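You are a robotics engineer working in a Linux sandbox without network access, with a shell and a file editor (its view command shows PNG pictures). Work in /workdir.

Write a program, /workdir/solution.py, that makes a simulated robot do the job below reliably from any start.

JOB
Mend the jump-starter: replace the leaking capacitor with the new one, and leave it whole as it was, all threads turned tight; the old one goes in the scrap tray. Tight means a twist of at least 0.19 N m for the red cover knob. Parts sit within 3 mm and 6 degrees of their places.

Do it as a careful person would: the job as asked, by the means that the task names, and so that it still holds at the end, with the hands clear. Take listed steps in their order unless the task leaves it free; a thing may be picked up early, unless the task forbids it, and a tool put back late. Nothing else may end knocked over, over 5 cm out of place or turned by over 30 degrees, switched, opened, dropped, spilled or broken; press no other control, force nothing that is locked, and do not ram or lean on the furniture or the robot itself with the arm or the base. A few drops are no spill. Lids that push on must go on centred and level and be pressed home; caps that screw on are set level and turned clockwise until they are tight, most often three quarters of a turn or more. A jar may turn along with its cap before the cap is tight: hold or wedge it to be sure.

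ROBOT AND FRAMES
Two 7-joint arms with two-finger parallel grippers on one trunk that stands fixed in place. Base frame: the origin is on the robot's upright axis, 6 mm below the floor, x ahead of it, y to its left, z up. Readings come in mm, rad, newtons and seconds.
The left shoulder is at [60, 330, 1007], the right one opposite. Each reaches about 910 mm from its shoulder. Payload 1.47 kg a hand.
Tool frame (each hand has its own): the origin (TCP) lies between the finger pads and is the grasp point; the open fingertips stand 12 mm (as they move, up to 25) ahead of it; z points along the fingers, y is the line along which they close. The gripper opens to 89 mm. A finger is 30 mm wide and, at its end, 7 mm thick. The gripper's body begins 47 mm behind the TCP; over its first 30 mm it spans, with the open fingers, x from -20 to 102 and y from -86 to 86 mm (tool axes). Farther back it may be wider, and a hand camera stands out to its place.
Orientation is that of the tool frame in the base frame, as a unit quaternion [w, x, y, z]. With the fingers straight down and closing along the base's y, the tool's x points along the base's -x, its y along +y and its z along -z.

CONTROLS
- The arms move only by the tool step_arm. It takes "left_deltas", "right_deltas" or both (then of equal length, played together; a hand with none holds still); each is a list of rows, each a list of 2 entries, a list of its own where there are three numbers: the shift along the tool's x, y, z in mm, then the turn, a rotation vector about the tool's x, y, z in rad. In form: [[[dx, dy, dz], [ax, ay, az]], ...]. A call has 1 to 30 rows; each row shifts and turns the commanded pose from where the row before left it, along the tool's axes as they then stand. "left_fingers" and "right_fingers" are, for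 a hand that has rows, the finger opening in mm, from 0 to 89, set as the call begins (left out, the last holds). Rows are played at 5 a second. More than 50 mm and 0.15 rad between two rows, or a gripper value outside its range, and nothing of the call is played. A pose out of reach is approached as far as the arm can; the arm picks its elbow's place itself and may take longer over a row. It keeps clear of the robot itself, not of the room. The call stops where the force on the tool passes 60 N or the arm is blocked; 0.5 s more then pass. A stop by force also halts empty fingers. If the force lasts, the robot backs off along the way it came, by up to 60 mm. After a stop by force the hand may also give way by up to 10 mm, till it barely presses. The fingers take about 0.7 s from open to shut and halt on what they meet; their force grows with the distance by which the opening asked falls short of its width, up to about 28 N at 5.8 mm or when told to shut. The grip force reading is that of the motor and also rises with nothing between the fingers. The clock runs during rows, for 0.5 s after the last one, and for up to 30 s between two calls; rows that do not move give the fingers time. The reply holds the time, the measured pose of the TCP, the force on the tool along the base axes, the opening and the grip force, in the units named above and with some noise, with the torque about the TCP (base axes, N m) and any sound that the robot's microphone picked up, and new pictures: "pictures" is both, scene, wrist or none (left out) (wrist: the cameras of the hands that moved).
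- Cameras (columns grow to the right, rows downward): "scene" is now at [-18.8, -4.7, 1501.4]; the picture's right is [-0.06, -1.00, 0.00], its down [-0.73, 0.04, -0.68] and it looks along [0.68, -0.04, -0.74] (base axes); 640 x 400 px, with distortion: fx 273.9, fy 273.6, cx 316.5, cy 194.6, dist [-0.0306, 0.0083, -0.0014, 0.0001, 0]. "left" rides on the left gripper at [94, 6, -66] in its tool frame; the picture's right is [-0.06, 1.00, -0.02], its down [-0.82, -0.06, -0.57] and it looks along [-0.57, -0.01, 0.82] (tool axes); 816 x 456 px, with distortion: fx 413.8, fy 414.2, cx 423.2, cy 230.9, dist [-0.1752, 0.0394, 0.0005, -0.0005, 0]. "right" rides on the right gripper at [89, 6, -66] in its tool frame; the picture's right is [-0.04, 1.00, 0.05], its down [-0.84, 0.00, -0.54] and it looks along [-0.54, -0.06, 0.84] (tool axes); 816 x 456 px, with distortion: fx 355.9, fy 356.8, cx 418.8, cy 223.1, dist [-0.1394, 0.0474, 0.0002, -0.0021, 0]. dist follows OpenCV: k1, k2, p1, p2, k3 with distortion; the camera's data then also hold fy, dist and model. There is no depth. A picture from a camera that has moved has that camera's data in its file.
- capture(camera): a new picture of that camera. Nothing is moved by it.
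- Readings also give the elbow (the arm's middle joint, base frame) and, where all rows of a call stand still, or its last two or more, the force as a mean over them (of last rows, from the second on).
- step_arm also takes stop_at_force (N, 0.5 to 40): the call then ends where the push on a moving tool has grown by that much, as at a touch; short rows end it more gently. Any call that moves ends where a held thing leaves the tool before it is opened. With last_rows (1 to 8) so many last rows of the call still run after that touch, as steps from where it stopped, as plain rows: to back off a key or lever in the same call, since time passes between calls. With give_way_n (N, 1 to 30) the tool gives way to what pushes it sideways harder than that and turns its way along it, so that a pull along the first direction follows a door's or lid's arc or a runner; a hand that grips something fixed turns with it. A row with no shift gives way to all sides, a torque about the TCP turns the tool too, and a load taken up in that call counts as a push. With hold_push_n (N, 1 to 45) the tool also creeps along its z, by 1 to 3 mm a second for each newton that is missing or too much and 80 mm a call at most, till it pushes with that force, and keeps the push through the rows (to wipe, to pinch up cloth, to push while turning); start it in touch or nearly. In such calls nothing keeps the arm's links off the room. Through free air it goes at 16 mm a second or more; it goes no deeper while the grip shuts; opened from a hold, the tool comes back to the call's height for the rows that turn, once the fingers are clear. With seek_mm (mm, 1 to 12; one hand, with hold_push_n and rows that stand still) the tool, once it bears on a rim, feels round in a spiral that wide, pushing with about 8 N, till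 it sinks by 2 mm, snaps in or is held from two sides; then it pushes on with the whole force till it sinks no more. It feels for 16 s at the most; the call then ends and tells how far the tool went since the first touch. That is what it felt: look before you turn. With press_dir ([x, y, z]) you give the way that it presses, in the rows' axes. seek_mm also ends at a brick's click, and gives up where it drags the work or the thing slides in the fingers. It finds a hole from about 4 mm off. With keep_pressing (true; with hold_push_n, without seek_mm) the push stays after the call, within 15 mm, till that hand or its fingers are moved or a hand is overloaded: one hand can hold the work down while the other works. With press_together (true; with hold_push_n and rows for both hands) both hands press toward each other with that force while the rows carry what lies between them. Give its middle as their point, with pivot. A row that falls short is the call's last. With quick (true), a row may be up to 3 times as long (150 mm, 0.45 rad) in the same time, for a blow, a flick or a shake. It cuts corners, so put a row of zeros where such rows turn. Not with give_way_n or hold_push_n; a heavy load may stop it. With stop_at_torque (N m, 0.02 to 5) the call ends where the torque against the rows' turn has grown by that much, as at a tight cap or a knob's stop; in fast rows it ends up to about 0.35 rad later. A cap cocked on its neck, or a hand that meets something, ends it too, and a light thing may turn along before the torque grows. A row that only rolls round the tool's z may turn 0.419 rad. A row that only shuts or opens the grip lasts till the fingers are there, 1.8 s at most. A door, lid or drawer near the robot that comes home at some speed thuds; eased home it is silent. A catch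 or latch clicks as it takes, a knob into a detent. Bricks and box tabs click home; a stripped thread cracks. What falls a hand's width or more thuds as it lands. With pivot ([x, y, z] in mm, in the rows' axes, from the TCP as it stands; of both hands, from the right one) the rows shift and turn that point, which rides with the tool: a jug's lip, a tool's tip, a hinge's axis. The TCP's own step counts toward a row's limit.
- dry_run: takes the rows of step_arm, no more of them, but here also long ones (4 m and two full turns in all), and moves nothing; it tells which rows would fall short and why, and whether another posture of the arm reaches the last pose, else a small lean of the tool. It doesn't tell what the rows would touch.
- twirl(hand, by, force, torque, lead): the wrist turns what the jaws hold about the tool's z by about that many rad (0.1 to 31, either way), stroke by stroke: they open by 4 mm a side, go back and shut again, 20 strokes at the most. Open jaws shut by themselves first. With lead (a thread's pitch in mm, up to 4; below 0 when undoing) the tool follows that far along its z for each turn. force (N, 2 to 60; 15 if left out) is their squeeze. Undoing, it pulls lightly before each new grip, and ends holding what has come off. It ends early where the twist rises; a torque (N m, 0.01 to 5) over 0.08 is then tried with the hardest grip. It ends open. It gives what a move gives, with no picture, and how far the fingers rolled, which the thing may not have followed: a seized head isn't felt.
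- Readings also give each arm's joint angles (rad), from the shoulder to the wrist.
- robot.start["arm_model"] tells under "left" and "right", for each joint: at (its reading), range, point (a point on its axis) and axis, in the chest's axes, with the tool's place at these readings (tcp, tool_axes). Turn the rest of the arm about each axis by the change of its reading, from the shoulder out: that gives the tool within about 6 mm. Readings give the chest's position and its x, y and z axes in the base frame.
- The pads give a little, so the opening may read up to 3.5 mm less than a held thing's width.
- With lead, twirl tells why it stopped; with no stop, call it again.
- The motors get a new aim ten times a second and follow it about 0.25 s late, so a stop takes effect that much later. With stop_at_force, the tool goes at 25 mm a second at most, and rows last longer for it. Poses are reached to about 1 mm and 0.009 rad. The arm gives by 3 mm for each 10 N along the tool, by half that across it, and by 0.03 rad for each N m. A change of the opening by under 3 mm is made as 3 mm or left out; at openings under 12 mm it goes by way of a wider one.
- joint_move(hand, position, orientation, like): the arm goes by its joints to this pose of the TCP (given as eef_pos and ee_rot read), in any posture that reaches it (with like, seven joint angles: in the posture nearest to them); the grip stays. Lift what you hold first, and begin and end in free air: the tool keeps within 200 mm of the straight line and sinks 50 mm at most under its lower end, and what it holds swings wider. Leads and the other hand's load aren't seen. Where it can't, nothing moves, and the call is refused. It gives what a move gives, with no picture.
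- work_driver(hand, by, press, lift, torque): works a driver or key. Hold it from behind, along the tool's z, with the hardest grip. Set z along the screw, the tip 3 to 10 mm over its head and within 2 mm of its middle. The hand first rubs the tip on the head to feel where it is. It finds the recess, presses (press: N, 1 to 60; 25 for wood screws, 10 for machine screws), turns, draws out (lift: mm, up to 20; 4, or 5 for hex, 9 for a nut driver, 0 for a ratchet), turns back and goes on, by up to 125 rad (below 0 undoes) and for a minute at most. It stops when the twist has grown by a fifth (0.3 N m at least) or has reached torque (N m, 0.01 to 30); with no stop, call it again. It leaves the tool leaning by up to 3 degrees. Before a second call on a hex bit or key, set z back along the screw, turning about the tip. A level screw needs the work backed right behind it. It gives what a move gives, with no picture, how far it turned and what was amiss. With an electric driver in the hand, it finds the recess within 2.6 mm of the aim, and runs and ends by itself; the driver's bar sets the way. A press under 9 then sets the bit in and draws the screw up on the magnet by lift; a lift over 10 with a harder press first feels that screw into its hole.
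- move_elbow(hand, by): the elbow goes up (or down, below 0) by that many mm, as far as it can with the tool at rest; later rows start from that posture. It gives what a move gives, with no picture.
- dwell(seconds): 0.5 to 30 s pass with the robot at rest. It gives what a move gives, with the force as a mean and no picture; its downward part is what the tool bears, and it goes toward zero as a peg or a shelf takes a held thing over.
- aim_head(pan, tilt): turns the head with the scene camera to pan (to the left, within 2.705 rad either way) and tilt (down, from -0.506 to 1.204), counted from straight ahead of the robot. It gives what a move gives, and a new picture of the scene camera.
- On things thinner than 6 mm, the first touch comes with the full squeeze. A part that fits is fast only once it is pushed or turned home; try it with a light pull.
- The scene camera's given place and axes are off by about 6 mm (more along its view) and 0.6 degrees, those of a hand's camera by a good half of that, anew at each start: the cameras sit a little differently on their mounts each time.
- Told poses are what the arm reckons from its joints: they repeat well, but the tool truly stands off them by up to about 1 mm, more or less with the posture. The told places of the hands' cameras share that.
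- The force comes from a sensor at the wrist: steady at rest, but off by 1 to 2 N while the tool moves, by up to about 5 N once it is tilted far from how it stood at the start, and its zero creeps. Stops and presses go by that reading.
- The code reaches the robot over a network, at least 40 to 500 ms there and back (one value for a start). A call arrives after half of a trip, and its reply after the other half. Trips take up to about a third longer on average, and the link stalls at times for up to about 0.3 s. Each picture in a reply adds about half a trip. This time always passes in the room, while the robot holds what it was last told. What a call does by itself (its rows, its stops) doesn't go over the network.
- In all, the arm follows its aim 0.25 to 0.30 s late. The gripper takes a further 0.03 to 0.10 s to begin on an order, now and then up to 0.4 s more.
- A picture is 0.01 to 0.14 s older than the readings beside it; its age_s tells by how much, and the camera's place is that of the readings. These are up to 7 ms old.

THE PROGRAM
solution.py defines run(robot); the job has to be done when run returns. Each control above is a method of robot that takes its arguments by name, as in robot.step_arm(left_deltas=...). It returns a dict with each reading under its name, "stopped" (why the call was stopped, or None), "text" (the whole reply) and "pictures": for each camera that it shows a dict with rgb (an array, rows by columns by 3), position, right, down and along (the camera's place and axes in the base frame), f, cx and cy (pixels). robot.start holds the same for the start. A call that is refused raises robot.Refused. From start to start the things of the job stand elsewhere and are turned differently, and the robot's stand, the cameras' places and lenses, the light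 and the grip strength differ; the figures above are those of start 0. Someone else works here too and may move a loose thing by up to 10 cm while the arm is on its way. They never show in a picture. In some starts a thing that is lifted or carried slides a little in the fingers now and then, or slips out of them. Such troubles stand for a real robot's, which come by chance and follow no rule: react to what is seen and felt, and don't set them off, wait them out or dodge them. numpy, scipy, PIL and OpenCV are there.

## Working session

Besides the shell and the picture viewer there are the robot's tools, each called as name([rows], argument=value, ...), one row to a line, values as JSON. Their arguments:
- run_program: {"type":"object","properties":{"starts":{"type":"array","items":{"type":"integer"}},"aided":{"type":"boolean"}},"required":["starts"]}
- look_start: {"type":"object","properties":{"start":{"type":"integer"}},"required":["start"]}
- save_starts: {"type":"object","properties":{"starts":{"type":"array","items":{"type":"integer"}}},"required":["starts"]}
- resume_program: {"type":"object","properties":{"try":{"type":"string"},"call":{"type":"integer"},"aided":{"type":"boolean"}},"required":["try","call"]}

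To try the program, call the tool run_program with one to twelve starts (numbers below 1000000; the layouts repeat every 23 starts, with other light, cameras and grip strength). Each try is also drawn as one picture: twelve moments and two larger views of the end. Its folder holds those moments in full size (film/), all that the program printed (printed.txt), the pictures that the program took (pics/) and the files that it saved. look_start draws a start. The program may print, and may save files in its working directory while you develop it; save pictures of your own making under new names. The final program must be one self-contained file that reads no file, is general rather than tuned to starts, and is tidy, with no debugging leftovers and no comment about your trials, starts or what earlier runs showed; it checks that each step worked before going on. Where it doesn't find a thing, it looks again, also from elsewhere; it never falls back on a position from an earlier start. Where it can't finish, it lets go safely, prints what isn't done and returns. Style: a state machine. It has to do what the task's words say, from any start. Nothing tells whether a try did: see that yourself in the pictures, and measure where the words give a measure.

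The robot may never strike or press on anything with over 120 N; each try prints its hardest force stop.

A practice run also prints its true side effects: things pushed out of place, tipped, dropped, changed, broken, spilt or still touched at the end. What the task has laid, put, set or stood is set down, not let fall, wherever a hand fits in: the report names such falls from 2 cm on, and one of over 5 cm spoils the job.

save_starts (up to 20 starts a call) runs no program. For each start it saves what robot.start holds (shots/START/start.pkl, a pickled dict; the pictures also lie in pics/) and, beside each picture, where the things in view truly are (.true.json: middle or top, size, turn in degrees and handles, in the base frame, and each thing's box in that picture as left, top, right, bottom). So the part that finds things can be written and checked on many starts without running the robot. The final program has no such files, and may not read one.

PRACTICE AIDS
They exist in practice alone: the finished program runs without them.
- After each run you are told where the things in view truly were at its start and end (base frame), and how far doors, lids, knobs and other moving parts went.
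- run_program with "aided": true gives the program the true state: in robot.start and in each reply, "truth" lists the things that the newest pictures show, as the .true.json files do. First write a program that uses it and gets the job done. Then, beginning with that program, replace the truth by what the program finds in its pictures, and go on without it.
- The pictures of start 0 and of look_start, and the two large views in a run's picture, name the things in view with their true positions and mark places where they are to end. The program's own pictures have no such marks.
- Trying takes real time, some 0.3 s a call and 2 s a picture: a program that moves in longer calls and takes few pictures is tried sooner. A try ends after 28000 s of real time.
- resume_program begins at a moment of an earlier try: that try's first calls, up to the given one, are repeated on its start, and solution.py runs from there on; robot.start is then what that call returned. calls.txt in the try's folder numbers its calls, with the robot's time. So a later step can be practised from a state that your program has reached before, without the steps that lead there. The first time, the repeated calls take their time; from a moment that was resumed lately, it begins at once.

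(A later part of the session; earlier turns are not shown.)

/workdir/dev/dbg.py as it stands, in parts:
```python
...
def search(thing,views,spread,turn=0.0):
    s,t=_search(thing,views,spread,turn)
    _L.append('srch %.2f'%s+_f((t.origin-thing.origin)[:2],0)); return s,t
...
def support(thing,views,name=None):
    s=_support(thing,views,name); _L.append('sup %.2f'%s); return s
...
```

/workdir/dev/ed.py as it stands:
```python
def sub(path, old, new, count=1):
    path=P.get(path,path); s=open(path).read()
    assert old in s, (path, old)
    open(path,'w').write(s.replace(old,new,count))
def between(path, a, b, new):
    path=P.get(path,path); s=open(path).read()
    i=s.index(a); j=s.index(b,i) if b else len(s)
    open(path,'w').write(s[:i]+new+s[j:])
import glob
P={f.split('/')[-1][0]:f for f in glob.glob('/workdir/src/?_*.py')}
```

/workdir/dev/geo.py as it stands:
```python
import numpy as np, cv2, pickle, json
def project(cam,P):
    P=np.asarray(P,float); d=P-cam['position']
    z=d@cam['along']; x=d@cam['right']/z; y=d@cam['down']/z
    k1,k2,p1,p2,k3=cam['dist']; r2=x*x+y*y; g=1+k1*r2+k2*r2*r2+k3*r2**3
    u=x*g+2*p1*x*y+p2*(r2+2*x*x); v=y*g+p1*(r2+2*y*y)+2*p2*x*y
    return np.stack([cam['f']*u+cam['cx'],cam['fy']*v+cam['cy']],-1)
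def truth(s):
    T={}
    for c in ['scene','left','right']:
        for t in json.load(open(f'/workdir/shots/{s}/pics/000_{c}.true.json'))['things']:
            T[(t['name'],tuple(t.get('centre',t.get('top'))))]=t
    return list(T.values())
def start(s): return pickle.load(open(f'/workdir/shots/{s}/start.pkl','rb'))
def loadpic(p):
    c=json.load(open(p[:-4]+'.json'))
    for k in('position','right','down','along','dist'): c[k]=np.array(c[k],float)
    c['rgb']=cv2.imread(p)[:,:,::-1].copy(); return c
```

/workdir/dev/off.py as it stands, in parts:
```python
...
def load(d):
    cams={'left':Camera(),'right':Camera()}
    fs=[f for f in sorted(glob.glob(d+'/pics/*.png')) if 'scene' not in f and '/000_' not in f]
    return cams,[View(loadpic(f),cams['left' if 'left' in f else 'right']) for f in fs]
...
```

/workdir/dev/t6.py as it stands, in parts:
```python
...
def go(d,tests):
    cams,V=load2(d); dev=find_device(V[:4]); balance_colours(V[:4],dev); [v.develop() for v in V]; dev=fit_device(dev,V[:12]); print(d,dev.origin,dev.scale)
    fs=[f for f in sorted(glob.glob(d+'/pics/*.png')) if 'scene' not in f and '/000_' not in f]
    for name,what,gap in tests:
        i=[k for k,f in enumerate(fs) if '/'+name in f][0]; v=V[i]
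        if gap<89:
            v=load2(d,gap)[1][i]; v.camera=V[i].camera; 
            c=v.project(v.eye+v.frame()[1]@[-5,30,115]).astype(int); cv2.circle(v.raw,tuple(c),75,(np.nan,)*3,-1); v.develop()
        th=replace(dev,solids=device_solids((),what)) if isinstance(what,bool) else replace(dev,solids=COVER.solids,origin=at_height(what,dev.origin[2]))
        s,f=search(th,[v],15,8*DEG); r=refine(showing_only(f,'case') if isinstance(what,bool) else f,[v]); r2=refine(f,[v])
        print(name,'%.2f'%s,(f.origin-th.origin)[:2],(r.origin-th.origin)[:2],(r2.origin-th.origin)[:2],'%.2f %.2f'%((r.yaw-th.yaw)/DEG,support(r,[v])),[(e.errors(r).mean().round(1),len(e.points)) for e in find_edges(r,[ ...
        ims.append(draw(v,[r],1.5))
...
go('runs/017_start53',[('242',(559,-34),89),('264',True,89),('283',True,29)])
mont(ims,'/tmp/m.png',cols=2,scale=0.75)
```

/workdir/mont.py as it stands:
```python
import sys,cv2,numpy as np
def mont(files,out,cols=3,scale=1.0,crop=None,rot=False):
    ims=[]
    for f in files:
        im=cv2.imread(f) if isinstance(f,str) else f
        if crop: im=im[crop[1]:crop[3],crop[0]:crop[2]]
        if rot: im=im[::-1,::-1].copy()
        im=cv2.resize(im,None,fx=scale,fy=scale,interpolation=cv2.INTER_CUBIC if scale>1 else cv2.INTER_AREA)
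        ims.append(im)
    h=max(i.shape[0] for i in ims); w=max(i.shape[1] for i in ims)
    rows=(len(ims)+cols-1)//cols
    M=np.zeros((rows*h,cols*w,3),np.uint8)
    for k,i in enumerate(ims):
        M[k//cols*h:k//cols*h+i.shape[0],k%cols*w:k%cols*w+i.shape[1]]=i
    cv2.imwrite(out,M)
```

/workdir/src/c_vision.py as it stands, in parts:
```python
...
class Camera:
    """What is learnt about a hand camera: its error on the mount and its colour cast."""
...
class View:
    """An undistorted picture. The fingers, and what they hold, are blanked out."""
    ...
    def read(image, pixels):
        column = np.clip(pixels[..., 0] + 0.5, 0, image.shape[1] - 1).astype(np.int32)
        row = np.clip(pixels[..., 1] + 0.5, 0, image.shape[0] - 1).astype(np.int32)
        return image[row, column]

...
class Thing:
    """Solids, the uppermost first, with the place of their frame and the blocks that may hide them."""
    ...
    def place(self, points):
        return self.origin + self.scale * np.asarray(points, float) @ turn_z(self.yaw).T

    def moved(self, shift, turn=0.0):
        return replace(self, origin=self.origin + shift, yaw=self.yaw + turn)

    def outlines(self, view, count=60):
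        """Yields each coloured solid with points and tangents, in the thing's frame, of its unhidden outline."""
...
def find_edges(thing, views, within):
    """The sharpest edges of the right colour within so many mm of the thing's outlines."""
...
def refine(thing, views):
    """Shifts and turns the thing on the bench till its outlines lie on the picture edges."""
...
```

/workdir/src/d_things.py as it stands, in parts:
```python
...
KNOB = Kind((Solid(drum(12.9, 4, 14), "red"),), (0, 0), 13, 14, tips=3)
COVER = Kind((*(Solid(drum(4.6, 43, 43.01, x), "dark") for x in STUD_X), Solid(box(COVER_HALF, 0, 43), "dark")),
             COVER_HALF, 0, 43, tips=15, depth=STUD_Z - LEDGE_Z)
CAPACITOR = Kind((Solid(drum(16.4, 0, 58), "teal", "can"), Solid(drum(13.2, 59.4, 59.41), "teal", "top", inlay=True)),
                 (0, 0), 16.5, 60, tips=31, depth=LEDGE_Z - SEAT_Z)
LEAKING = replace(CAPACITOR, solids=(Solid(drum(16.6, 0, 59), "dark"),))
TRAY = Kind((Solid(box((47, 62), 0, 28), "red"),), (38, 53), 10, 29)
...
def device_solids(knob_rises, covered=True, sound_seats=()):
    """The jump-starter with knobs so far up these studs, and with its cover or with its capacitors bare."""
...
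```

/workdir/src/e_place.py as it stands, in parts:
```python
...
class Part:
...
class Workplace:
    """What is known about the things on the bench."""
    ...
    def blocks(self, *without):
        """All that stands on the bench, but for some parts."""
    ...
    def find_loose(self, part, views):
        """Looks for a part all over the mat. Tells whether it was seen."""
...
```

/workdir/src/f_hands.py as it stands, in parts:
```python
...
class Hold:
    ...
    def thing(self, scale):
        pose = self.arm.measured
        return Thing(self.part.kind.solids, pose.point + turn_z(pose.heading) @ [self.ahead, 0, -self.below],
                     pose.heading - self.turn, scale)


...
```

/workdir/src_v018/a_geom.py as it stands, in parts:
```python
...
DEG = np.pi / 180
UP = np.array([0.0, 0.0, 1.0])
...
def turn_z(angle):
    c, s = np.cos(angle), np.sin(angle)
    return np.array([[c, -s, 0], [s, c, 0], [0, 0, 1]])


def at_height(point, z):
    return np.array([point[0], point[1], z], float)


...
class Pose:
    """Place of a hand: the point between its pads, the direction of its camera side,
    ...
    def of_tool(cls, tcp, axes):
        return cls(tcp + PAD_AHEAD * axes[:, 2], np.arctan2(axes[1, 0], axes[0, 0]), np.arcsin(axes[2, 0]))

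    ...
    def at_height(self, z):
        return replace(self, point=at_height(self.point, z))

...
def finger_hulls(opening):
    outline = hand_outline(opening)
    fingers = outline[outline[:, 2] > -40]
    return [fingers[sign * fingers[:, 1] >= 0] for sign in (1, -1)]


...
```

run_program(starts=[53,69,74,82], aided=true)

```text
start 53: the program ran to its end; ended at 869 s after 395 calls; force stops 0; side effects: none; picture: runs/021_start53/film.png
truly, at the start (base frame, mm): capacitor middle [664.0, 132.0, 765.0], turned -129.0 degrees; black cover middle [668.0, -33.0, 799.0], turned -87.0 degrees; red cover knob middle [664.0, 43.0, 831.0], turned -87.0 degrees; red cover knob middle [672.0, -109.0, 831.0], turned -87.0 degrees; jump scrap top [641.0, -224.0, 735.0], turned -104.0 degrees; scrap tray middle [641.0, -224.0, 746.0], turned -104.0 degrees; boxed cell middle [564.0, -391.0, 775.0], turned -20.0 degrees; jump-starter case middle [667.0, -33.0, 782.0], turned -87.0 degrees; card pack middle [703.0, -373.0, 743.0], turned -148.0 degrees
truly, at the end (base frame, mm): black cover middle [669.0, -33.0, 799.0], turned -87.0 degrees; red cover knob middle [664.0, 42.0, 831.0], turned -79.0 degrees; red cover knob middle [672.0, -109.0, 831.0], turned -19.0 degrees; leaking capacitor middle [641.0, -226.0, 769.0], turned -78.0 degrees; jump scrap top [641.0, -224.0, 735.0], turned -104.0 degrees; boxed cell middle [564.0, -391.0, 775.0], turned -20.0 degrees; shipping label middle [676.0, -532.0, 806.0], turned -89.0 degrees; label feeder middle [709.0, -532.0, 769.0], turned -89.0 degrees; card pack middle [703.0, -373.0, 743.0], turned -148.0 degrees; scrap tray middle [641.0, -224.0, 746.0], turned -104.0 degrees; shipping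 box left bottom flap middle [683.0, -698.0, 739.0], turned to 0.0 degrees (shut 90.0, open 0.0); shipping box front bottom flap middle [663.0, -721.0, 733.0], turned to 0.0 degrees (shut 90.0, open 0.0); shipping box left wall middle [751.0, -745.0, 739.0], turned to 2.0 degrees (shut 90.0, open 0.0)
truly, parts that move: shipping box left bottom flap turns from 90 (shut) to 0 (open) degrees: 0 at the start, 0 to 0 on the way, 0 at the end; shipping box front bottom flap turns from 90 (shut) to 0 (open) degrees: 0 at the start, 0 to 0 on the way, 0 at the end; shipping box left wall turns from 90 (shut) to 0 (open) degrees: 2 at the start, 2 to 2 on the way, 2 at the end

start 69: the program ran to its end; ended at 1105 s after 489 calls; force stops 0; side effects: none; picture: runs/021_start69/film.png
truly, at the start (base frame, mm): capacitor middle [600.0, 201.0, 776.0], turned 130.0 degrees; black cover middle [708.0, 67.0, 807.0], turned -99.0 degrees; red cover knob middle [719.0, 134.0, 836.0], turned -99.0 degrees; red cover knob middle [698.0, -1.0, 836.0], turned -99.0 degrees; jump scrap top [695.0, -126.0, 750.0], turned -77.0 degrees; boxed cell middle [641.0, -345.0, 766.0], turned -117.0 degrees; scrap tray middle [695.0, -126.0, 760.0], turned -77.0 degrees; card pack middle [729.0, -243.0, 757.0], turned -54.0 degrees
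truly, at the end (base frame, mm): black cover middle [708.0, 66.0, 807.0], turned -100.0 degrees; red cover knob middle [719.0, 133.0, 836.0], turned -39.0 degrees; red cover knob middle [696.0, -1.0, 836.0], turned -36.0 degrees; leaking capacitor middle [698.0, -124.0, 780.0], turned 111.0 degrees; jump scrap top [695.0, -126.0, 750.0], turned -77.0 degrees; boxed cell middle [641.0, -345.0, 766.0], turned -117.0 degrees; shipping label middle [756.0, -420.0, 821.0], turned -85.0 degrees; label feeder middle [789.0, -417.0, 784.0], turned -85.0 degrees; card pack middle [729.0, -243.0, 757.0], turned -54.0 degrees; shipping box left bottom flap middle [668.0, -667.0, 754.0], turned to 0.0 degrees (shut 90.0, open 0.0); shipping box left wall middle [741.0, -630.0, 754.0], turned to 2.0 degrees (shut 90.0, open 0.0); shipping box front bottom flap middle [678.0, -696.0, 748.0], turned to 0.0 degrees (shut 90.0, open 0.0); shipping box left top flap middle [815.0, -593.0, 754.0], turned to 0.0 degrees (shut 90.0, open 0.0); shipping box middle [755.0, -657.0, 748.0], turned -63.0 degrees; scrap tray middle [695.0, -126.0, 760.0], turned -77.0 degrees; shipping box front top flap middle [832.0, -618.0, 748.0], turned to 0.0 degrees (shut 90.0, open 0.0)
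truly, parts that move: shipping box left bottom flap turns from 90 (shut) to 0 (open) degrees: 0 at the start, 0 to 0 on the way, 0 at the end; shipping box left wall turns from 90 (shut) to 0 (open) degrees: 2 at the start, 2 to 2 on the way, 2 at the end; shipping box front bottom flap turns from 90 (shut) to 0 (open) degrees: 0 at the start, 0 to 0 on the way, 0 at the end; shipping box left top flap turns from 90 (shut) to 0 (open) degrees: 0 at the start, 0 to 0 on the way, 0 at the end; shipping box front top flap turns from 90 (shut) to 0 (open) degrees: 0 at the start, 0 to 0 on the way, 0 at the end

start 74: the program ran to its end; ended at 265 s after 141 calls; force stops 0; side effects: none; picture: runs/021_start74/film.png
truly, at the start (base frame, mm): capacitor middle [806.0, 149.0, 767.0], turned 135.0 degrees; black cover middle [696.0, 73.0, 797.0], turned -79.0 degrees; red cover knob middle [683.0, 138.0, 825.0], turned -79.0 degrees; red cover knob middle [710.0, 8.0, 825.0], turned -79.0 degrees; jump scrap top [688.0, -146.0, 741.0], turned -72.0 degrees; scrap tray middle [688.0, -146.0, 752.0], turned -72.0 degrees; boxed cell middle [621.0, -362.0, 756.0], turned -65.0 degrees; jump-starter case middle [695.0, 73.0, 782.0], turned -79.0 degrees; card pack middle [743.0, -276.0, 749.0], turned -31.0 degrees
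truly, at the end (base frame, mm): capacitor middle [806.0, 149.0, 767.0], turned 135.0 degrees; black cover middle [696.0, 73.0, 797.0], turned -79.0 degrees; red cover knob middle [683.0, 138.0, 825.0], turned -79.0 degrees; red cover knob middle [710.0, 8.0, 825.0], turned -79.0 degrees; jump scrap top [688.0, -146.0, 741.0], turned -72.0 degrees; shipping label middle [730.0, -442.0, 812.0], turned -85.0 degrees; boxed cell middle [621.0, -362.0, 756.0], turned -65.0 degrees; label feeder middle [763.0, -439.0, 775.0], turned -85.0 degrees; card pack middle [743.0, -276.0, 749.0], turned -31.0 degrees; shipping box left bottom flap middle [715.0, -626.0, 745.0], turned to 0.0 degrees (shut 90.0, open 0.0); shipping box front bottom flap middle [691.0, -644.0, 739.0], turned to 0.0 degrees (shut 90.0, open 0.0); scrap tray middle [688.0, -146.0, 752.0], turned -72.0 degrees; shipping box back bottom flap middle [586.0, -751.0, 748.0], turned to 0.0 degrees (shut 90.0, open 0.0); shipping box left wall middle [774.0, -683.0, 745.0], turned to 2.0 degrees (shut 90.0, open 0.0); shipping box right bottom flap middle [568.0, -775.0, 742.0], turned to -0.0 degrees (shut 90.0, open 0.0); jump-starter case middle [695.0, 73.0, 782.0], turned -79.0 degrees
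truly, parts that move: shipping box left bottom flap turns from 90 (shut) to 0 (open) degrees: 0 at the start, 0 to 0 on the way, 0 at the end; shipping box front bottom flap turns from 90 (shut) to 0 (open) degrees: 0 at the start, 0 to 0 on the way, 0 at the end; shipping box back bottom flap turns from 90 (shut) to 0 (open) degrees: 0 at the start, 0 to 0 on the way, 0 at the end; shipping box left wall turns from 90 (shut) to 0 (open) degrees: 2 at the start, 2 to 2 on the way, 2 at the end; shipping box right bottom flap turns from 90 (shut) to 0 (open) degrees: -0 at the start, -0 to -0 on the way, -0 at the end

start 82: the program ran to its end; ended at 1081 s after 450 calls; force stops 0; side effects: none; picture: runs/021_start82/film.png
truly, at the start (base frame, mm): capacitor middle [716.0, 144.0, 768.0], turned 145.0 degrees; black cover middle [697.0, -42.0, 800.0], turned -92.0 degrees; red cover knob middle [700.0, 28.0, 830.0], turned -92.0 degrees; red cover knob middle [694.0, -113.0, 830.0], turned -92.0 degrees; jump scrap top [650.0, -211.0, 741.0], turned -95.0 degrees; scrap tray middle [650.0, -211.0, 751.0], turned -95.0 degrees; boxed cell middle [554.0, -399.0, 755.0], turned -117.0 degrees; jump-starter case middle [696.0, -42.0, 785.0], turned -92.0 degrees
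truly, at the end (base frame, mm): black cover middle [699.0, -41.0, 800.0], turned -94.0 degrees; red cover knob middle [703.0, 28.0, 830.0], turned -112.0 degrees; red cover knob middle [693.0, -112.0, 830.0], turned -54.0 degrees; leaking capacitor middle [648.0, -212.0, 772.0], turned -80.0 degrees; jump scrap top [651.0, -211.0, 741.0], turned -95.0 degrees; shipping label middle [641.0, -523.0, 812.0], turned -95.0 degrees; boxed cell middle [554.0, -399.0, 755.0], turned -117.0 degrees; label feeder middle [674.0, -526.0, 774.0], turned -95.0 degrees; card pack middle [684.0, -392.0, 749.0], turned -133.0 degrees; shipping box left bottom flap middle [530.0, -663.0, 745.0], turned to 0.0 degrees (shut 90.0, open 0.0); scrap tray middle [651.0, -211.0, 751.0], turned -95.0 degrees; shipping box front bottom flap middle [508.0, -685.0, 739.0], turned to 0.0 degrees (shut 90.0, open 0.0); shipping box left wall middle [595.0, -713.0, 745.0], turned to 2.0 degrees (shut 90.0, open 0.0); shipping box left top flap middle [661.0, -763.0, 745.0], turned to 0.0 degrees (shut 90.0, open 0.0); shipping box front top flap middle [646.0, -789.0, 739.0], turned to 0.0 degrees (shut 90.0, open 0.0)
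truly, parts that move: shipping box left bottom flap turns from 90 (shut) to 0 (open) degrees: 0 at the start, 0 to 0 on the way, 0 at the end; shipping box front bottom flap turns from 90 (shut) to 0 (open) degrees: 0 at the start, 0 to 0 on the way, 0 at the end; shipping box left wall turns from 90 (shut) to 0 (open) degrees: 2 at the start, 2 to 2 on the way, 2 at the end; shipping box left top flap turns from 90 (shut) to 0 (open) degrees: 0 at the start, 0 to 0 on the way, 0 at the end; shipping box front top flap turns from 90 (shut) to 0 (open) degrees: 0 at the start, 0 to 0 on the way, 0 at the end
```

```bash
cd /workdir && cat > dev/sum.sh <<'EOF'
#!/bin/sh
for d in "$@"; do echo "#### $d"; grep -hE "^[a-z_]+:|^The|WRENCH|Traceback|Error|PART False|CASE False|FIND [^sn]" $d/log.txt $d/printed.txt | cut -c1-${W:-150} | sed 's/   WRENCH \(.\)[a-z]* knob/W\1/; s/, .knob.//g; s/, .case.//; s/[()]//g; s/\.0,/,/g' | head -${N:-30}; done
EOF
chmod +x dev/sum.sh; dev/sum.sh runs/021*; for d in runs/021*; do echo $d; grep -h HELD $d/log.txt | awk '{$1="";print}' | sed 's/capacitor//; s/ knob//; s/err//; s/yaw [-0-9.]*//' | tr '\n' ';' | tr -s ' '; echo; done
```

```text
#### runs/021_start53
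Wr 1 0.01 [-87, -87, -57.0]
Wl 1 0.03 [-57, -87, -57.0]
Wr -1 0.38 [-57, -87, -19.0]
The right knob is turned to 0.38 N m.
Wl -1 0.43 [-79, -87, -19.0]
The left knob is turned to 0.43 N m.
The capacitor is replaced, the jump-starter is closed and the old one is in the scrap tray.
#### runs/021_start69
Wl 1 0.08 [-69, -99, -99.0]
Wr 1 0.07 [-69, -99, -67.0]
   PART False leaking capacitor [696.9 -123.9 752.5] err [-1.1 0.1] yaw -8.4 z 2.5 tilt 0 srch 0.80[-3 8] sup 0.38
scrap_capacitor: the leaking capacitor is not where it was
Wl -1 0.30 [-35, -99, -20.0]
Wl -1 0.36 [-39, -99, -20.0]
The left knob is turned to 0.36 N m.
Wr -1 0.35 [-39, -99, -35.0]
Wr -1 0.33 [-39, -100, -36.0]
The right knob is turned to 0.35 N m.
The capacitor is replaced, the jump-starter is closed and the old one is in the scrap tray.
#### runs/021_start74
survey: the scrap tray is not to be seen
survey: the scrap tray is not to be seen
survey: the scrap tray is not to be seen
survey: the scrap tray is not to be seen
survey: the scrap tray is not to be seen
The job is not done: it stands before the step survey.
#### runs/021_start82
Wr 1 0.05 [-93, -93, -63.0]
Wl 1 0.08 [-63, -92, -62.0]
   PART False leaking capacitor [648.5 -213.0 739.6] err [0.5 -1.0] yaw -14.6 z -1.4 tilt 0 srch 0.80[0 -10] sup 0.39
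scrap_capacitor: the leaking capacitor is not where it was
Wr -1 0.39 [-86, -94, -54.0]
The right knob is turned to 0.39 N m.
Wl -1 0.41 [-112, -94, -54.0]
The left knob is turned to 0.41 N m.
The capacitor is replaced, the jump-starter is closed and the old one is in the scrap tray.
runs/021_start53
 left [0.2 0.3] z -1.4 tilt 0; right [-0.6 0.2] z -2.0 tilt 1; cover [0.3 0.3] z -0.2 tilt 0; cover [-0.6 0.4] z -0.4 tilt 0; leaking [0.5 0.6] z -0.7 tilt 0; leaking [0.0 0.1] z -0.3 tilt 0; leaking [0.8 0.2] z -1.0 tilt 0; new [-0.4 0.1] z -0.6 tilt 0; new [-0.7 0.3] z -1.2 tilt 0; new [-0.3 -0.1] z -1.0 tilt 0; cover [-0.4 0.2] z -0.6 tilt 0; cover [0.0 -0.0] z -0.1 tilt 0; left [0.0 -0.0] z -0.6 tilt 0; left [0.3 0.0] z -1.0 tilt 0; left [-0.2 -0.5] z -0.4 tilt 0; right [0.4 0.1] z -0.6 tilt 0; right [-0.0 0.6] z -0.5 tilt 0; right [0.5 -0.4] z -1.3 tilt 0;
runs/021_start69
 left [0.4 -0.7] z 2.5 tilt 1; right [-0.9 0.2] z 1.3 tilt 0; cover [0.5 -0.6] z 2.3 tilt 0; cover [1.4 0.1] z 1.9 tilt 0; leaking [0.3 0.9] z 2.4 tilt 0; leaking [-0.6 0.2] z 1.5 tilt 1; leaking [-0.6 0.1] z 1.7 tilt 1; new [1.7 -0.1] z 2.5 tilt 0; new [-0.1 -1.0] z 3.1 tilt 0; new [0.6 -1.0] z 2.7 tilt 1; cover [0.7 -0.1] z 2.5 tilt 0; cover [0.5 -0.5] z 2.9 tilt 1; left [1.3 -0.8] z 2.5 tilt 0; left [-0.1 -0.2] z 2.8 tilt 0; left [0.8 -0.4] z 2.6 tilt 0; right [-0.8 0.5] z 2.5 tilt 0; right [-0.6 -1.5] z 5.1 tilt 8; right [-0.3 1.3] z 3.6 tilt 0;
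runs/021_start74

runs/021_start82
 left [-0.4 -0.1] z -0.4 tilt 0; right [0.6 -2.0] z -2.2 tilt 0; cover [0.5 -0.4] z -1.0 tilt 0; cover [0.4 -0.6] z -1.4 tilt 0; leaking [0.5 -0.5] z -0.7 tilt 0; leaking [0.3 -1.5] z -1.2 tilt 1; leaking [0.1 -0.7] z -1.2 tilt 0; new [-0.2 0.0] z -1.4 tilt 0; new [-0.2 0.0] z -0.2 tilt 1; new [0.1 0.1] z -1.3 tilt 0; cover [0.8 -0.8] z -1.4 tilt 0; cover [-0.2 -0.9] z -1.0 tilt 0; left [-0.6 0.0] z -1.4 tilt 0; left [-0.1 0.2] z -1.2 tilt 4; left [-1.0 -0.2] z -1.0 tilt 0; right [0.6 -1.8] z -1.4 tilt 0; right [0.7 -0.5] z -2.5 tilt 1; right [0.9 -1.6] z -0.9 tilt 0;
```

```bash
cd /workdir && cat > dev/ds.py <<'EOF'
import glob,json,time,sys,pickle,os
for _f in sorted(glob.glob('/workdir/src/?_*.py')): exec(compile(open(_f).read(),_f,'exec'))
sys.path.insert(0,'/workdir'); sys.path.insert(0,'/workdir/dev')
from mont import mont
from geo import loadpic
np.set_printoptions(precision=2,suppress=True,linewidth=200)
KN={'left knob':KNOB,'right knob':KNOB,'cover':COVER,'new capacitor':CAPACITOR,'leaking capacitor':LEAKING,'scrap tray':TRAY}
TN={'left knob':'red cover knob','right knob':'red cover knob','cover':'black cover','new capacitor':'capacitor'}
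def draw(view,things,within=2):
    im=np.nan_to_num(view.raw*view.camera.gain,nan=90).clip(0,255).astype(np.uint8)[:,:,::-1].copy()
    for t in things:
        for s,p,tg in t.outlines(view):
            for u in view.project(t.place(p)): cv2.circle(im,tuple(np.int32(np.clip(u,-1e4,1e4)*16)),18,(0,255,0),-1,cv2.LINE_AA,4)
        for e in find_edges(t,[view],within):
            for u in e.pixels: cv2.circle(im,tuple(np.int32(u*16)),12,(255,0,0),-1,cv2.LINE_AA,4)
    return im
def crop(im,u,r,s=245):
    u=np.clip(np.array(u),-100,[im.shape[1]+100,im.shape[0]+100]).astype(int)+500; im=np.pad(im,((500,500),(500,500),(0,0)))
    return cv2.resize(im[u[1]-r:u[1]+r,u[0]-r:u[0]+r],(s,s),interpolation=cv2.INTER_AREA if 2*r>s else cv2.INTER_CUBIC)
class Run:
    def __init__(s,d):
        s.d=d; s.M=pickle.load(open(d+'/meta.pkl','rb')); s.cams={}
        for m in s.M:
            c=s.cams.setdefault(m['side'],Camera()); c.mount,c.gain=m['mount'],m['gain']
        s.case=[m['case'] for m in s.M if m['case']][-1]
    def view(s,m,held=True):
        f=glob.glob(s.d+'/pics/%03d_%s.png'%(m['n'],m['side']))[0]
        tcp,axes=m['tool']; hid=[tcp+h@axes.T for h in finger_hulls(m['gap'])]
        if held and m['hold'] and m['hold'][0]==m['side']:
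            t=s.held(m); hid+=[t.place(x.corners) for x in t.solids]
        return View(loadpic(f),s.cams[m['side']],hid)
    def held(s,m):
        _,name,ahead,below,turn=m['hold'][:5]; p=Pose.of_tool(*m['tool'])
        return Thing(KN[name].solids,p.point+turn_z(p.heading)@[ahead,0,-below],p.heading-turn,s.case[2])
    def work(s,m,views):
        o,y,sc=m['case'] if m['case'] and 'survey' not in m['why'] else s.case
        w=Workplace(Thing(device_solids({0:0,1:0}),o,y,sc),views); P={p.name:p for p in w.parts}
        if m['fitted'] is not None:
            w.fitted={P[n] for n,r in m['fitted']}; w.seat=m['seat']
            for n,r in m['fitted']: P[n].rise=r
            for n,o,y,sc in m['loose']: P[n].thing=Thing(P[n].kind.solids,o,y,sc)
        return w
def true(m,name,near):
    c=[t for t in m['truth'] if t['name']==TN.get(name,name)]
    return c and min(c,key=lambda t:np.linalg.norm(np.array(t['centre'][:2])-near[:2]))
EOF
cat > /tmp/a.py <<'EOF'
exec(open('/workdir/dev/ds.py').read())
ims=[];i2=[];i3=[]
for d in sorted(glob.glob('runs/021*')):
    R=Run(d); V=[R.view(m) for m in R.M[:12]]; w=R.work(R.M[0],V)
    t=[x for m in R.M[:4] for x in m['truth'] if x['name']=='scrap tray'][0]
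    th=Thing(TRAY.solids,at_height(t['centre'],w.bench_z),t['yaw']*DEG,1.0,w.blocks()); s,f=search(th,V,6); f=refine(f,V)
    print(d,t['size'],s,support(f,V),[round(support(f,[v]),2) for v in V])
    v=V[1]; ims.append(crop(draw(v,[f],1.5),v.project(f.origin),130,370))
    for m in R.M:
        if m['why'][0]=='scrap_capacitor':
            v=R.view(m); w=R.work(m,V); t=true(m,'leaking capacitor',th.origin); f=replace(w.old.thing,origin=at_height(t['centre'],w.bench_z+4)); i2.append(crop(draw(v,[f],1.5),v.project(f.origin+35*UP),150,370))
mont(ims+i2,'/tmp/m.png',cols=4)
EOF
python3 /tmp/a.py
```

```text
Traceback (most recent call last):
  File "/tmp/a.py", line 4, in <module>
    R=Run(d); V=[R.view(m) for m in R.M[:12]]; w=R.work(R.M[0],V)
                 ~~~~~~^^^
  File "<string>", line 27, in view
IndexError: list index out of range
```

View /tmp/m.png

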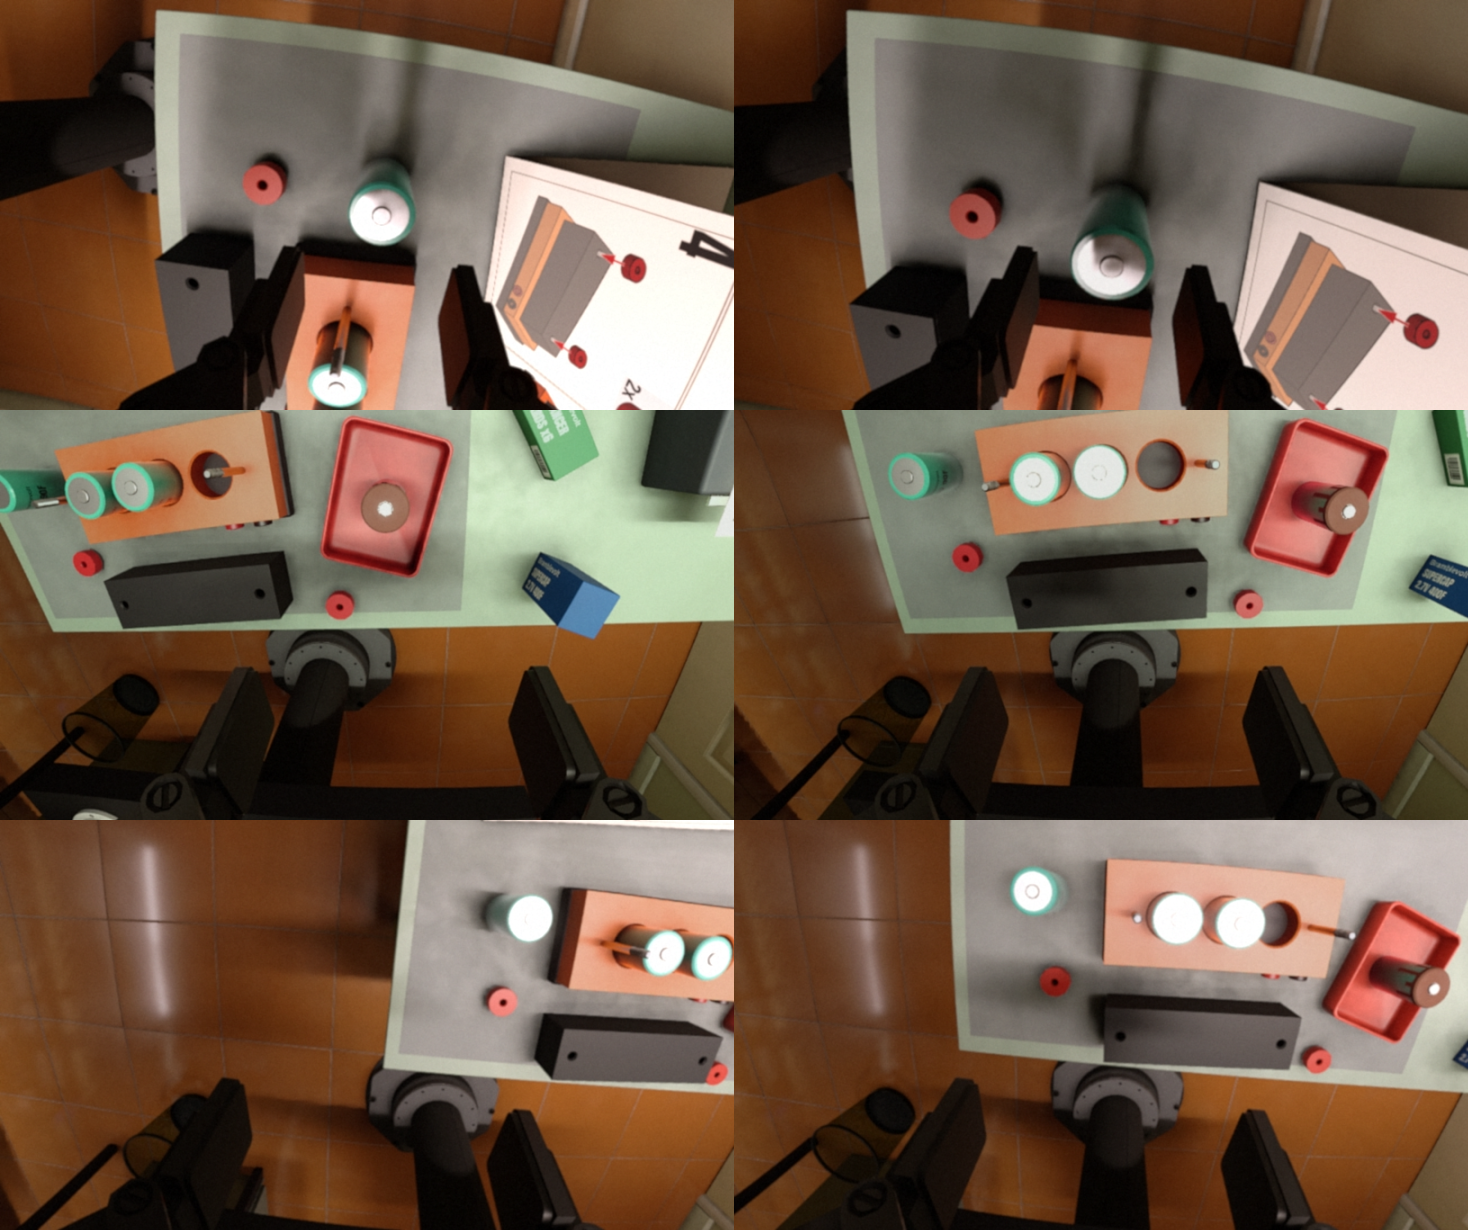

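```bash
cd /workdir && ls runs/021_start53/pics | grep png | head -12 | tr '\n' ' '; python3 -c "
import pickle; print([(m['n'],m['side']) for m in pickle.load(open('runs/021_start53/meta.pkl','rb'))][:10])"; ls runs/021_start53/pics | grep -c png;  python3 -c "
import pickle; print(len(pickle.load(open('runs/021_start53/meta.pkl','rb'))))"
```

```text
000_left.png 000_right.png 000_scene.png 005_right.png 008_right.png 012_left.png 014_left.png 016_left.png 019_left.png 022_left.png 024_left.png 028_right.png [(4, 'right'), (6, 'right'), (9, 'left'), (11, 'left'), (13, 'left'), (15, 'left'), (17, 'left'), (19, 'left'), (22, 'right'), (24, 'right')]
65
62
```

```bash
cd /workdir && head -12 runs/021_start53/calls.txt | cut -c1-150; python3 - <<'EOF'
exec(open('/workdir/dev/ed.py').read())
sub('/workdir/dev/ds.py',"f=glob.glob(s.d+'/pics/%03d_%s.png'%(m['n'],m['side']))[0]","f=m['f']")
sub('/workdir/dev/ds.py',"        for m in s.M:\n","        for m,f in zip(s.M,sorted([f for f in glob.glob(d+'/pics/*.png') if '/000_' not in f and 'scene' not in f],key=lambda f:int(f.split('/')[-1].split('_')[0]))):\n            m['f']=f\n")
EOF
python3 /tmp/a.py
```

```text
1 4.5 s joint_move
2 9.1 s joint_move
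3 11.9 s step_arm
4 12.2 s capture
5 14.2 s step_arm
6 14.5 s capture
7 17.1 s step_arm
8 19.9 s step_arm
9 20.1 s capture
10 22.1 s step_arm
11 22.3 s capture
12 24.8 s step_arm
runs/021_start53 [94.0, 124.0, 29.0] 0.9275731889028398 0.641390205371248 [np.float64(0.92), np.float64(0.63), np.float64(0.3), np.float64(0.73), np.float64(0.59), np.float64(0.41), np.float64(0.54), np.float64(0.85), np.float64(0.5), np.float64(0.4), np.float64(0.7), np.float64(0.0)]
runs/021_start69 [97.0, 130.0, 29.0] 0.9737809304477406 0.758220502901354 [np.float64(0.53), np.float64(0.74), np.float64(0.0), np.float64(0.72), np.float64(0.79), np.float64(0.76), np.float64(0.82), np.float64(0.72), np.float64(0.93), np.float64(0.77), np.float64(0.93), np.float64(0.0)]
runs/021_start74 [99.0, 128.0, 30.0] 0.7805609880666016 0.4922813036020583 [np.float64(0.38), np.float64(0.83), np.float64(0.59), np.float64(0.68), np.float64(0.41), np.float64(0.0), np.float64(0.02), np.float64(0.24), np.float64(0.4), np.float64(0.69), np.float64(0.57), np.float64(0.0)]
runs/021_start82 [96.0, 128.0, 28.0] 0.9520867960076583 0.6706896551724137 [np.float64(0.5), np.float64(0.74), np.float64(0.3), np.float64(0.81), np.float64(0.71), np.float64(0.76), np.float64(0.5), np.float64(0.7), np.float64(0.85), np.float64(0.57), np.float64(0.73), np.float64(0.0)]
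```

View /tmp/m.png

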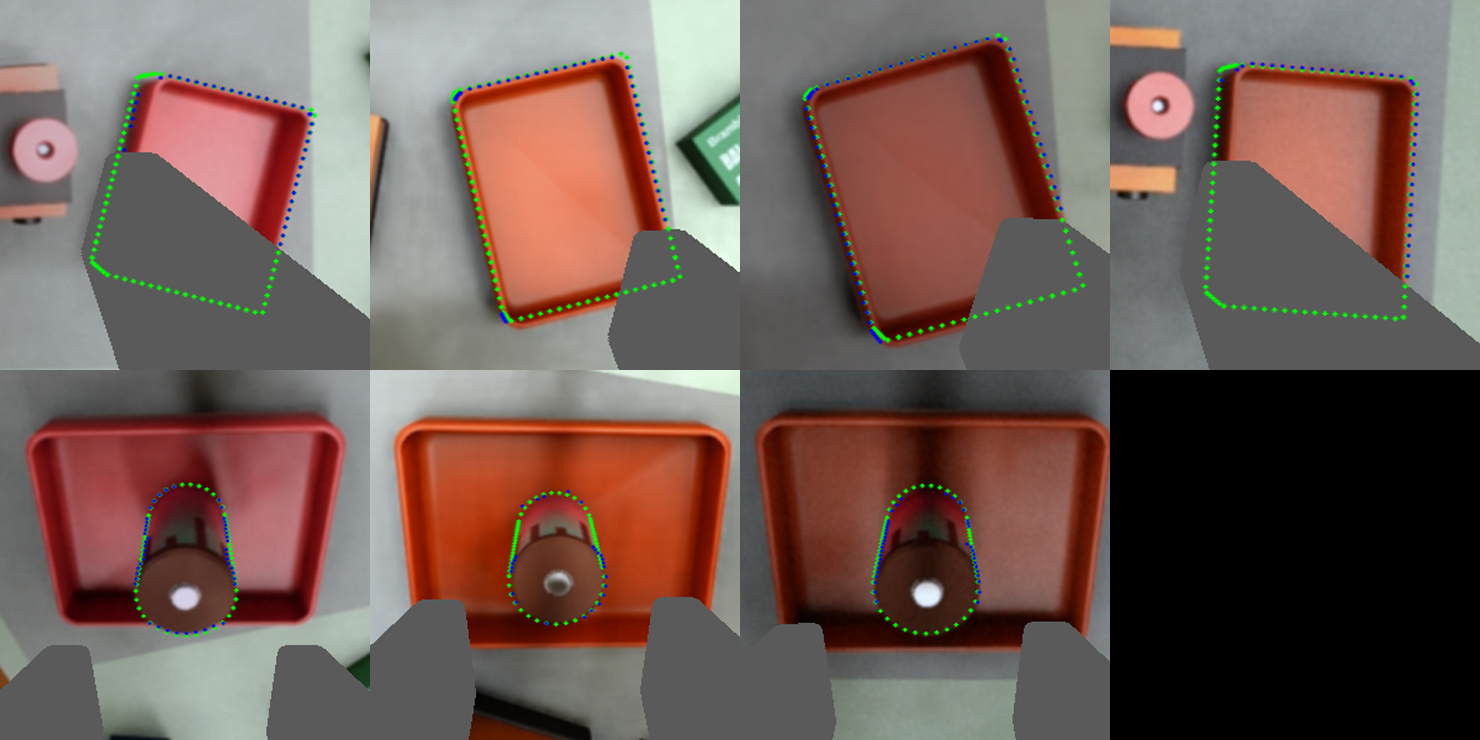

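```bash
cd /workdir && cat > dev/t7.py <<'EOF'
exec(open('/workdir/dev/ds.py').read())
from collections import defaultdict
TP=defaultdict(list); FP=defaultdict(list)
def m2(th,V,spread,turn):
    s,f=search(th,V,spread,turn); f=refine(f,V); return s,support(f,V),f
_m=match; L=[]
def match(th,V,spread,turn=0.0):
    s,u,f=m2(th,V,spread,turn); L.append((s,u)); return s+u,f
for d in sorted(sum([glob.glob(a) for a in sys.argv[1:]],[])):
    R=Run(d); V=[R.view(m) for m in R.M[:12]]; w=R.work(R.M[0],V)
    for p in (w.tray,w.new):
        t=[x for m in R.M[:4] for x in m['truth'] if x['name']==TN.get(p.name,p.name)][0]
        p.thing=Thing(p.kind.solids,at_height(t['centre'],w.bench_z),t['yaw']*DEG,1.0 if p is w.tray else w.scale,w.blocks())
        for vs in (V,V[:4]): TP[p.name+' ov'].append(m2(p.thing,vs,6,0)[:2])
    for kind,n in ((COVER,'cover'),(KNOB,'knob'),(CAPACITOR,'new'),(LEAKING,'old'),(TRAY,'tray')):
        L.clear(); w.find_loose(Part(n,kind),V[:4]); FP[n+' ov'].append(max(L+[(0,0)],key=sum))
    for m in R.M[12:]:
        if not {'pick_up','scrap_capacitor'}&set(m['why'][:2]): continue
        v=R.view(m); w=R.work(m,V); pt=Pose.of_tool(*m['tool']).point
        p=min(reversed(w.loose),key=lambda p:np.linalg.norm(v.project(p.thing.place([0,0,p.kind.height]))-v.middle)) if 'look_at' in m['why'] else min([p for p in w.loose if p is not w.tray],key=lambda p:np.linalg.norm((p.thing.origin-pt)[:2]))
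        g=replace(p.thing,among=w.blocks(p,w.tray)); n=p.name.replace('left ','').replace('right ','')
        TP[n].append(m2(g,[v],15,0 if p.kind.is_round else 8*DEG)[:2])
        FP[n].append(max([m2(g.moved(turn_z(g.yaw+a)@[r,0,0]),[v],15,0 if p.kind.is_round else 8*DEG)[:2] for a in np.arange(4)*np.pi/2 for r in (32,50)],key=sum))
f=lambda l:' '.join('%d/%d'%(100*a,100*b) for a,b in l)
for k in sorted(TP): print('TP',k,len(TP[k]),f(sorted(TP[k],key=sum)[:9]))
for k in sorted(FP): print('FP',k,len(FP[k]),f(sorted(FP[k],key=sum)[::-1][:7]))
EOF
time python3 dev/t7.py 'runs/021*'; grep -h "CASE" runs/021*/log.txt | sed 's/.*srch \([0-9.]*\).*sup /\1 /' | sort | head -8 | tr '\n' ';'
```

```text
TP cover 6 75/90 89/80 92/91 96/88 94/90 97/97
TP knob 12 100/90 100/92 99/95 100/94 99/95 100/97 100/97 98/100 100/100
TP leaking capacitor 3 80/38 80/39 64/69
TP new capacitor 6 71/84 76/85 81/88 82/92 85/96 87/96
TP new capacitor ov 8 52/53 52/79 56/76 63/76 68/83 73/80 68/87 81/84
TP scrap tray 3 99/57 98/68 94/77
TP scrap tray ov 8 78/49 87/62 95/58 91/63 92/64 95/67 92/73 97/75
FP cover 6 78/50 63/63 56/59 57/57 58/54 36/57
FP cover ov 4 65/57 62/49 41/47 38/29
FP knob 12 99/0 54/43 52/39 50/40 54/29 16/56 71/0
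FP knob ov 4 84/95 68/58 40/45 43/22
FP leaking capacitor 3 56/37 44/42 47/32
FP new capacitor 6 22/27 19/23 28/12 21/20 18/21 18/19
FP new ov 4 86/85 73/91 63/74 54/81
FP old ov 4 77/68 53/75 47/71 41/31
FP scrap tray 3 40/68 67/27 39/40
FP tray ov 4 52/49 49/36 41/41 35/21
0.40 0.94;0.55 0.98;0.61 0.97;0.63 0.99;0.71 0.94;0.78 0.95;0.78 0.98;0.79 0.96;
real	0m57.105s
user	0m57.190s
sys	0m0.292s
```

```bash
cd /workdir && cat > /tmp/a.py <<'EOF'
exec(open('/workdir/dev/ds.py').read())
ims=[]
def match(th,V,spread,turn=0.0):
    s,f=search(th,V,spread,turn); f=refine(f,V); global LL; u=support(f,V); LL.append((s,u)); return s+u,f
for d in sorted(glob.glob('runs/021*')):
    R=Run(d); V=[R.view(m) for m in R.M[:12]]; w=R.work(R.M[0],V)
    for p in (w.tray,w.new):
        t=[x for m in R.M[:4] for x in m['truth'] if x['name']==TN.get(p.name,p.name)][0]
        p.thing=Thing(p.kind.solids,at_height(t['centre'],w.bench_z),t['yaw']*DEG,1.0 if p is w.tray else w.scale,w.blocks())
    for kind in (COVER,KNOB,LEAKING):
        LL=[]; p=Part('x',kind); w.find_loose(p,V[:4]); f=p.thing
        if f is None: ims.append(np.zeros((10,10,3),np.uint8)); continue
        v=max(V[:4],key=lambda v:sum(len(e.points) for e in find_edges(f,[v],1.5)))
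        im=crop(draw(v,[f],1.5),v.project(f.origin+15*UP),170,300); cv2.putText(im,'%.2f %.2f'%max(LL,key=sum),(5,20),0,0.6,(0,255,255),2); ims.append(im)
mont(ims[0::3]+ims[1::3]+ims[2::3],'/tmp/m.png',cols=4)
EOF
python3 /tmp/a.py
```

```text
(no output)
```

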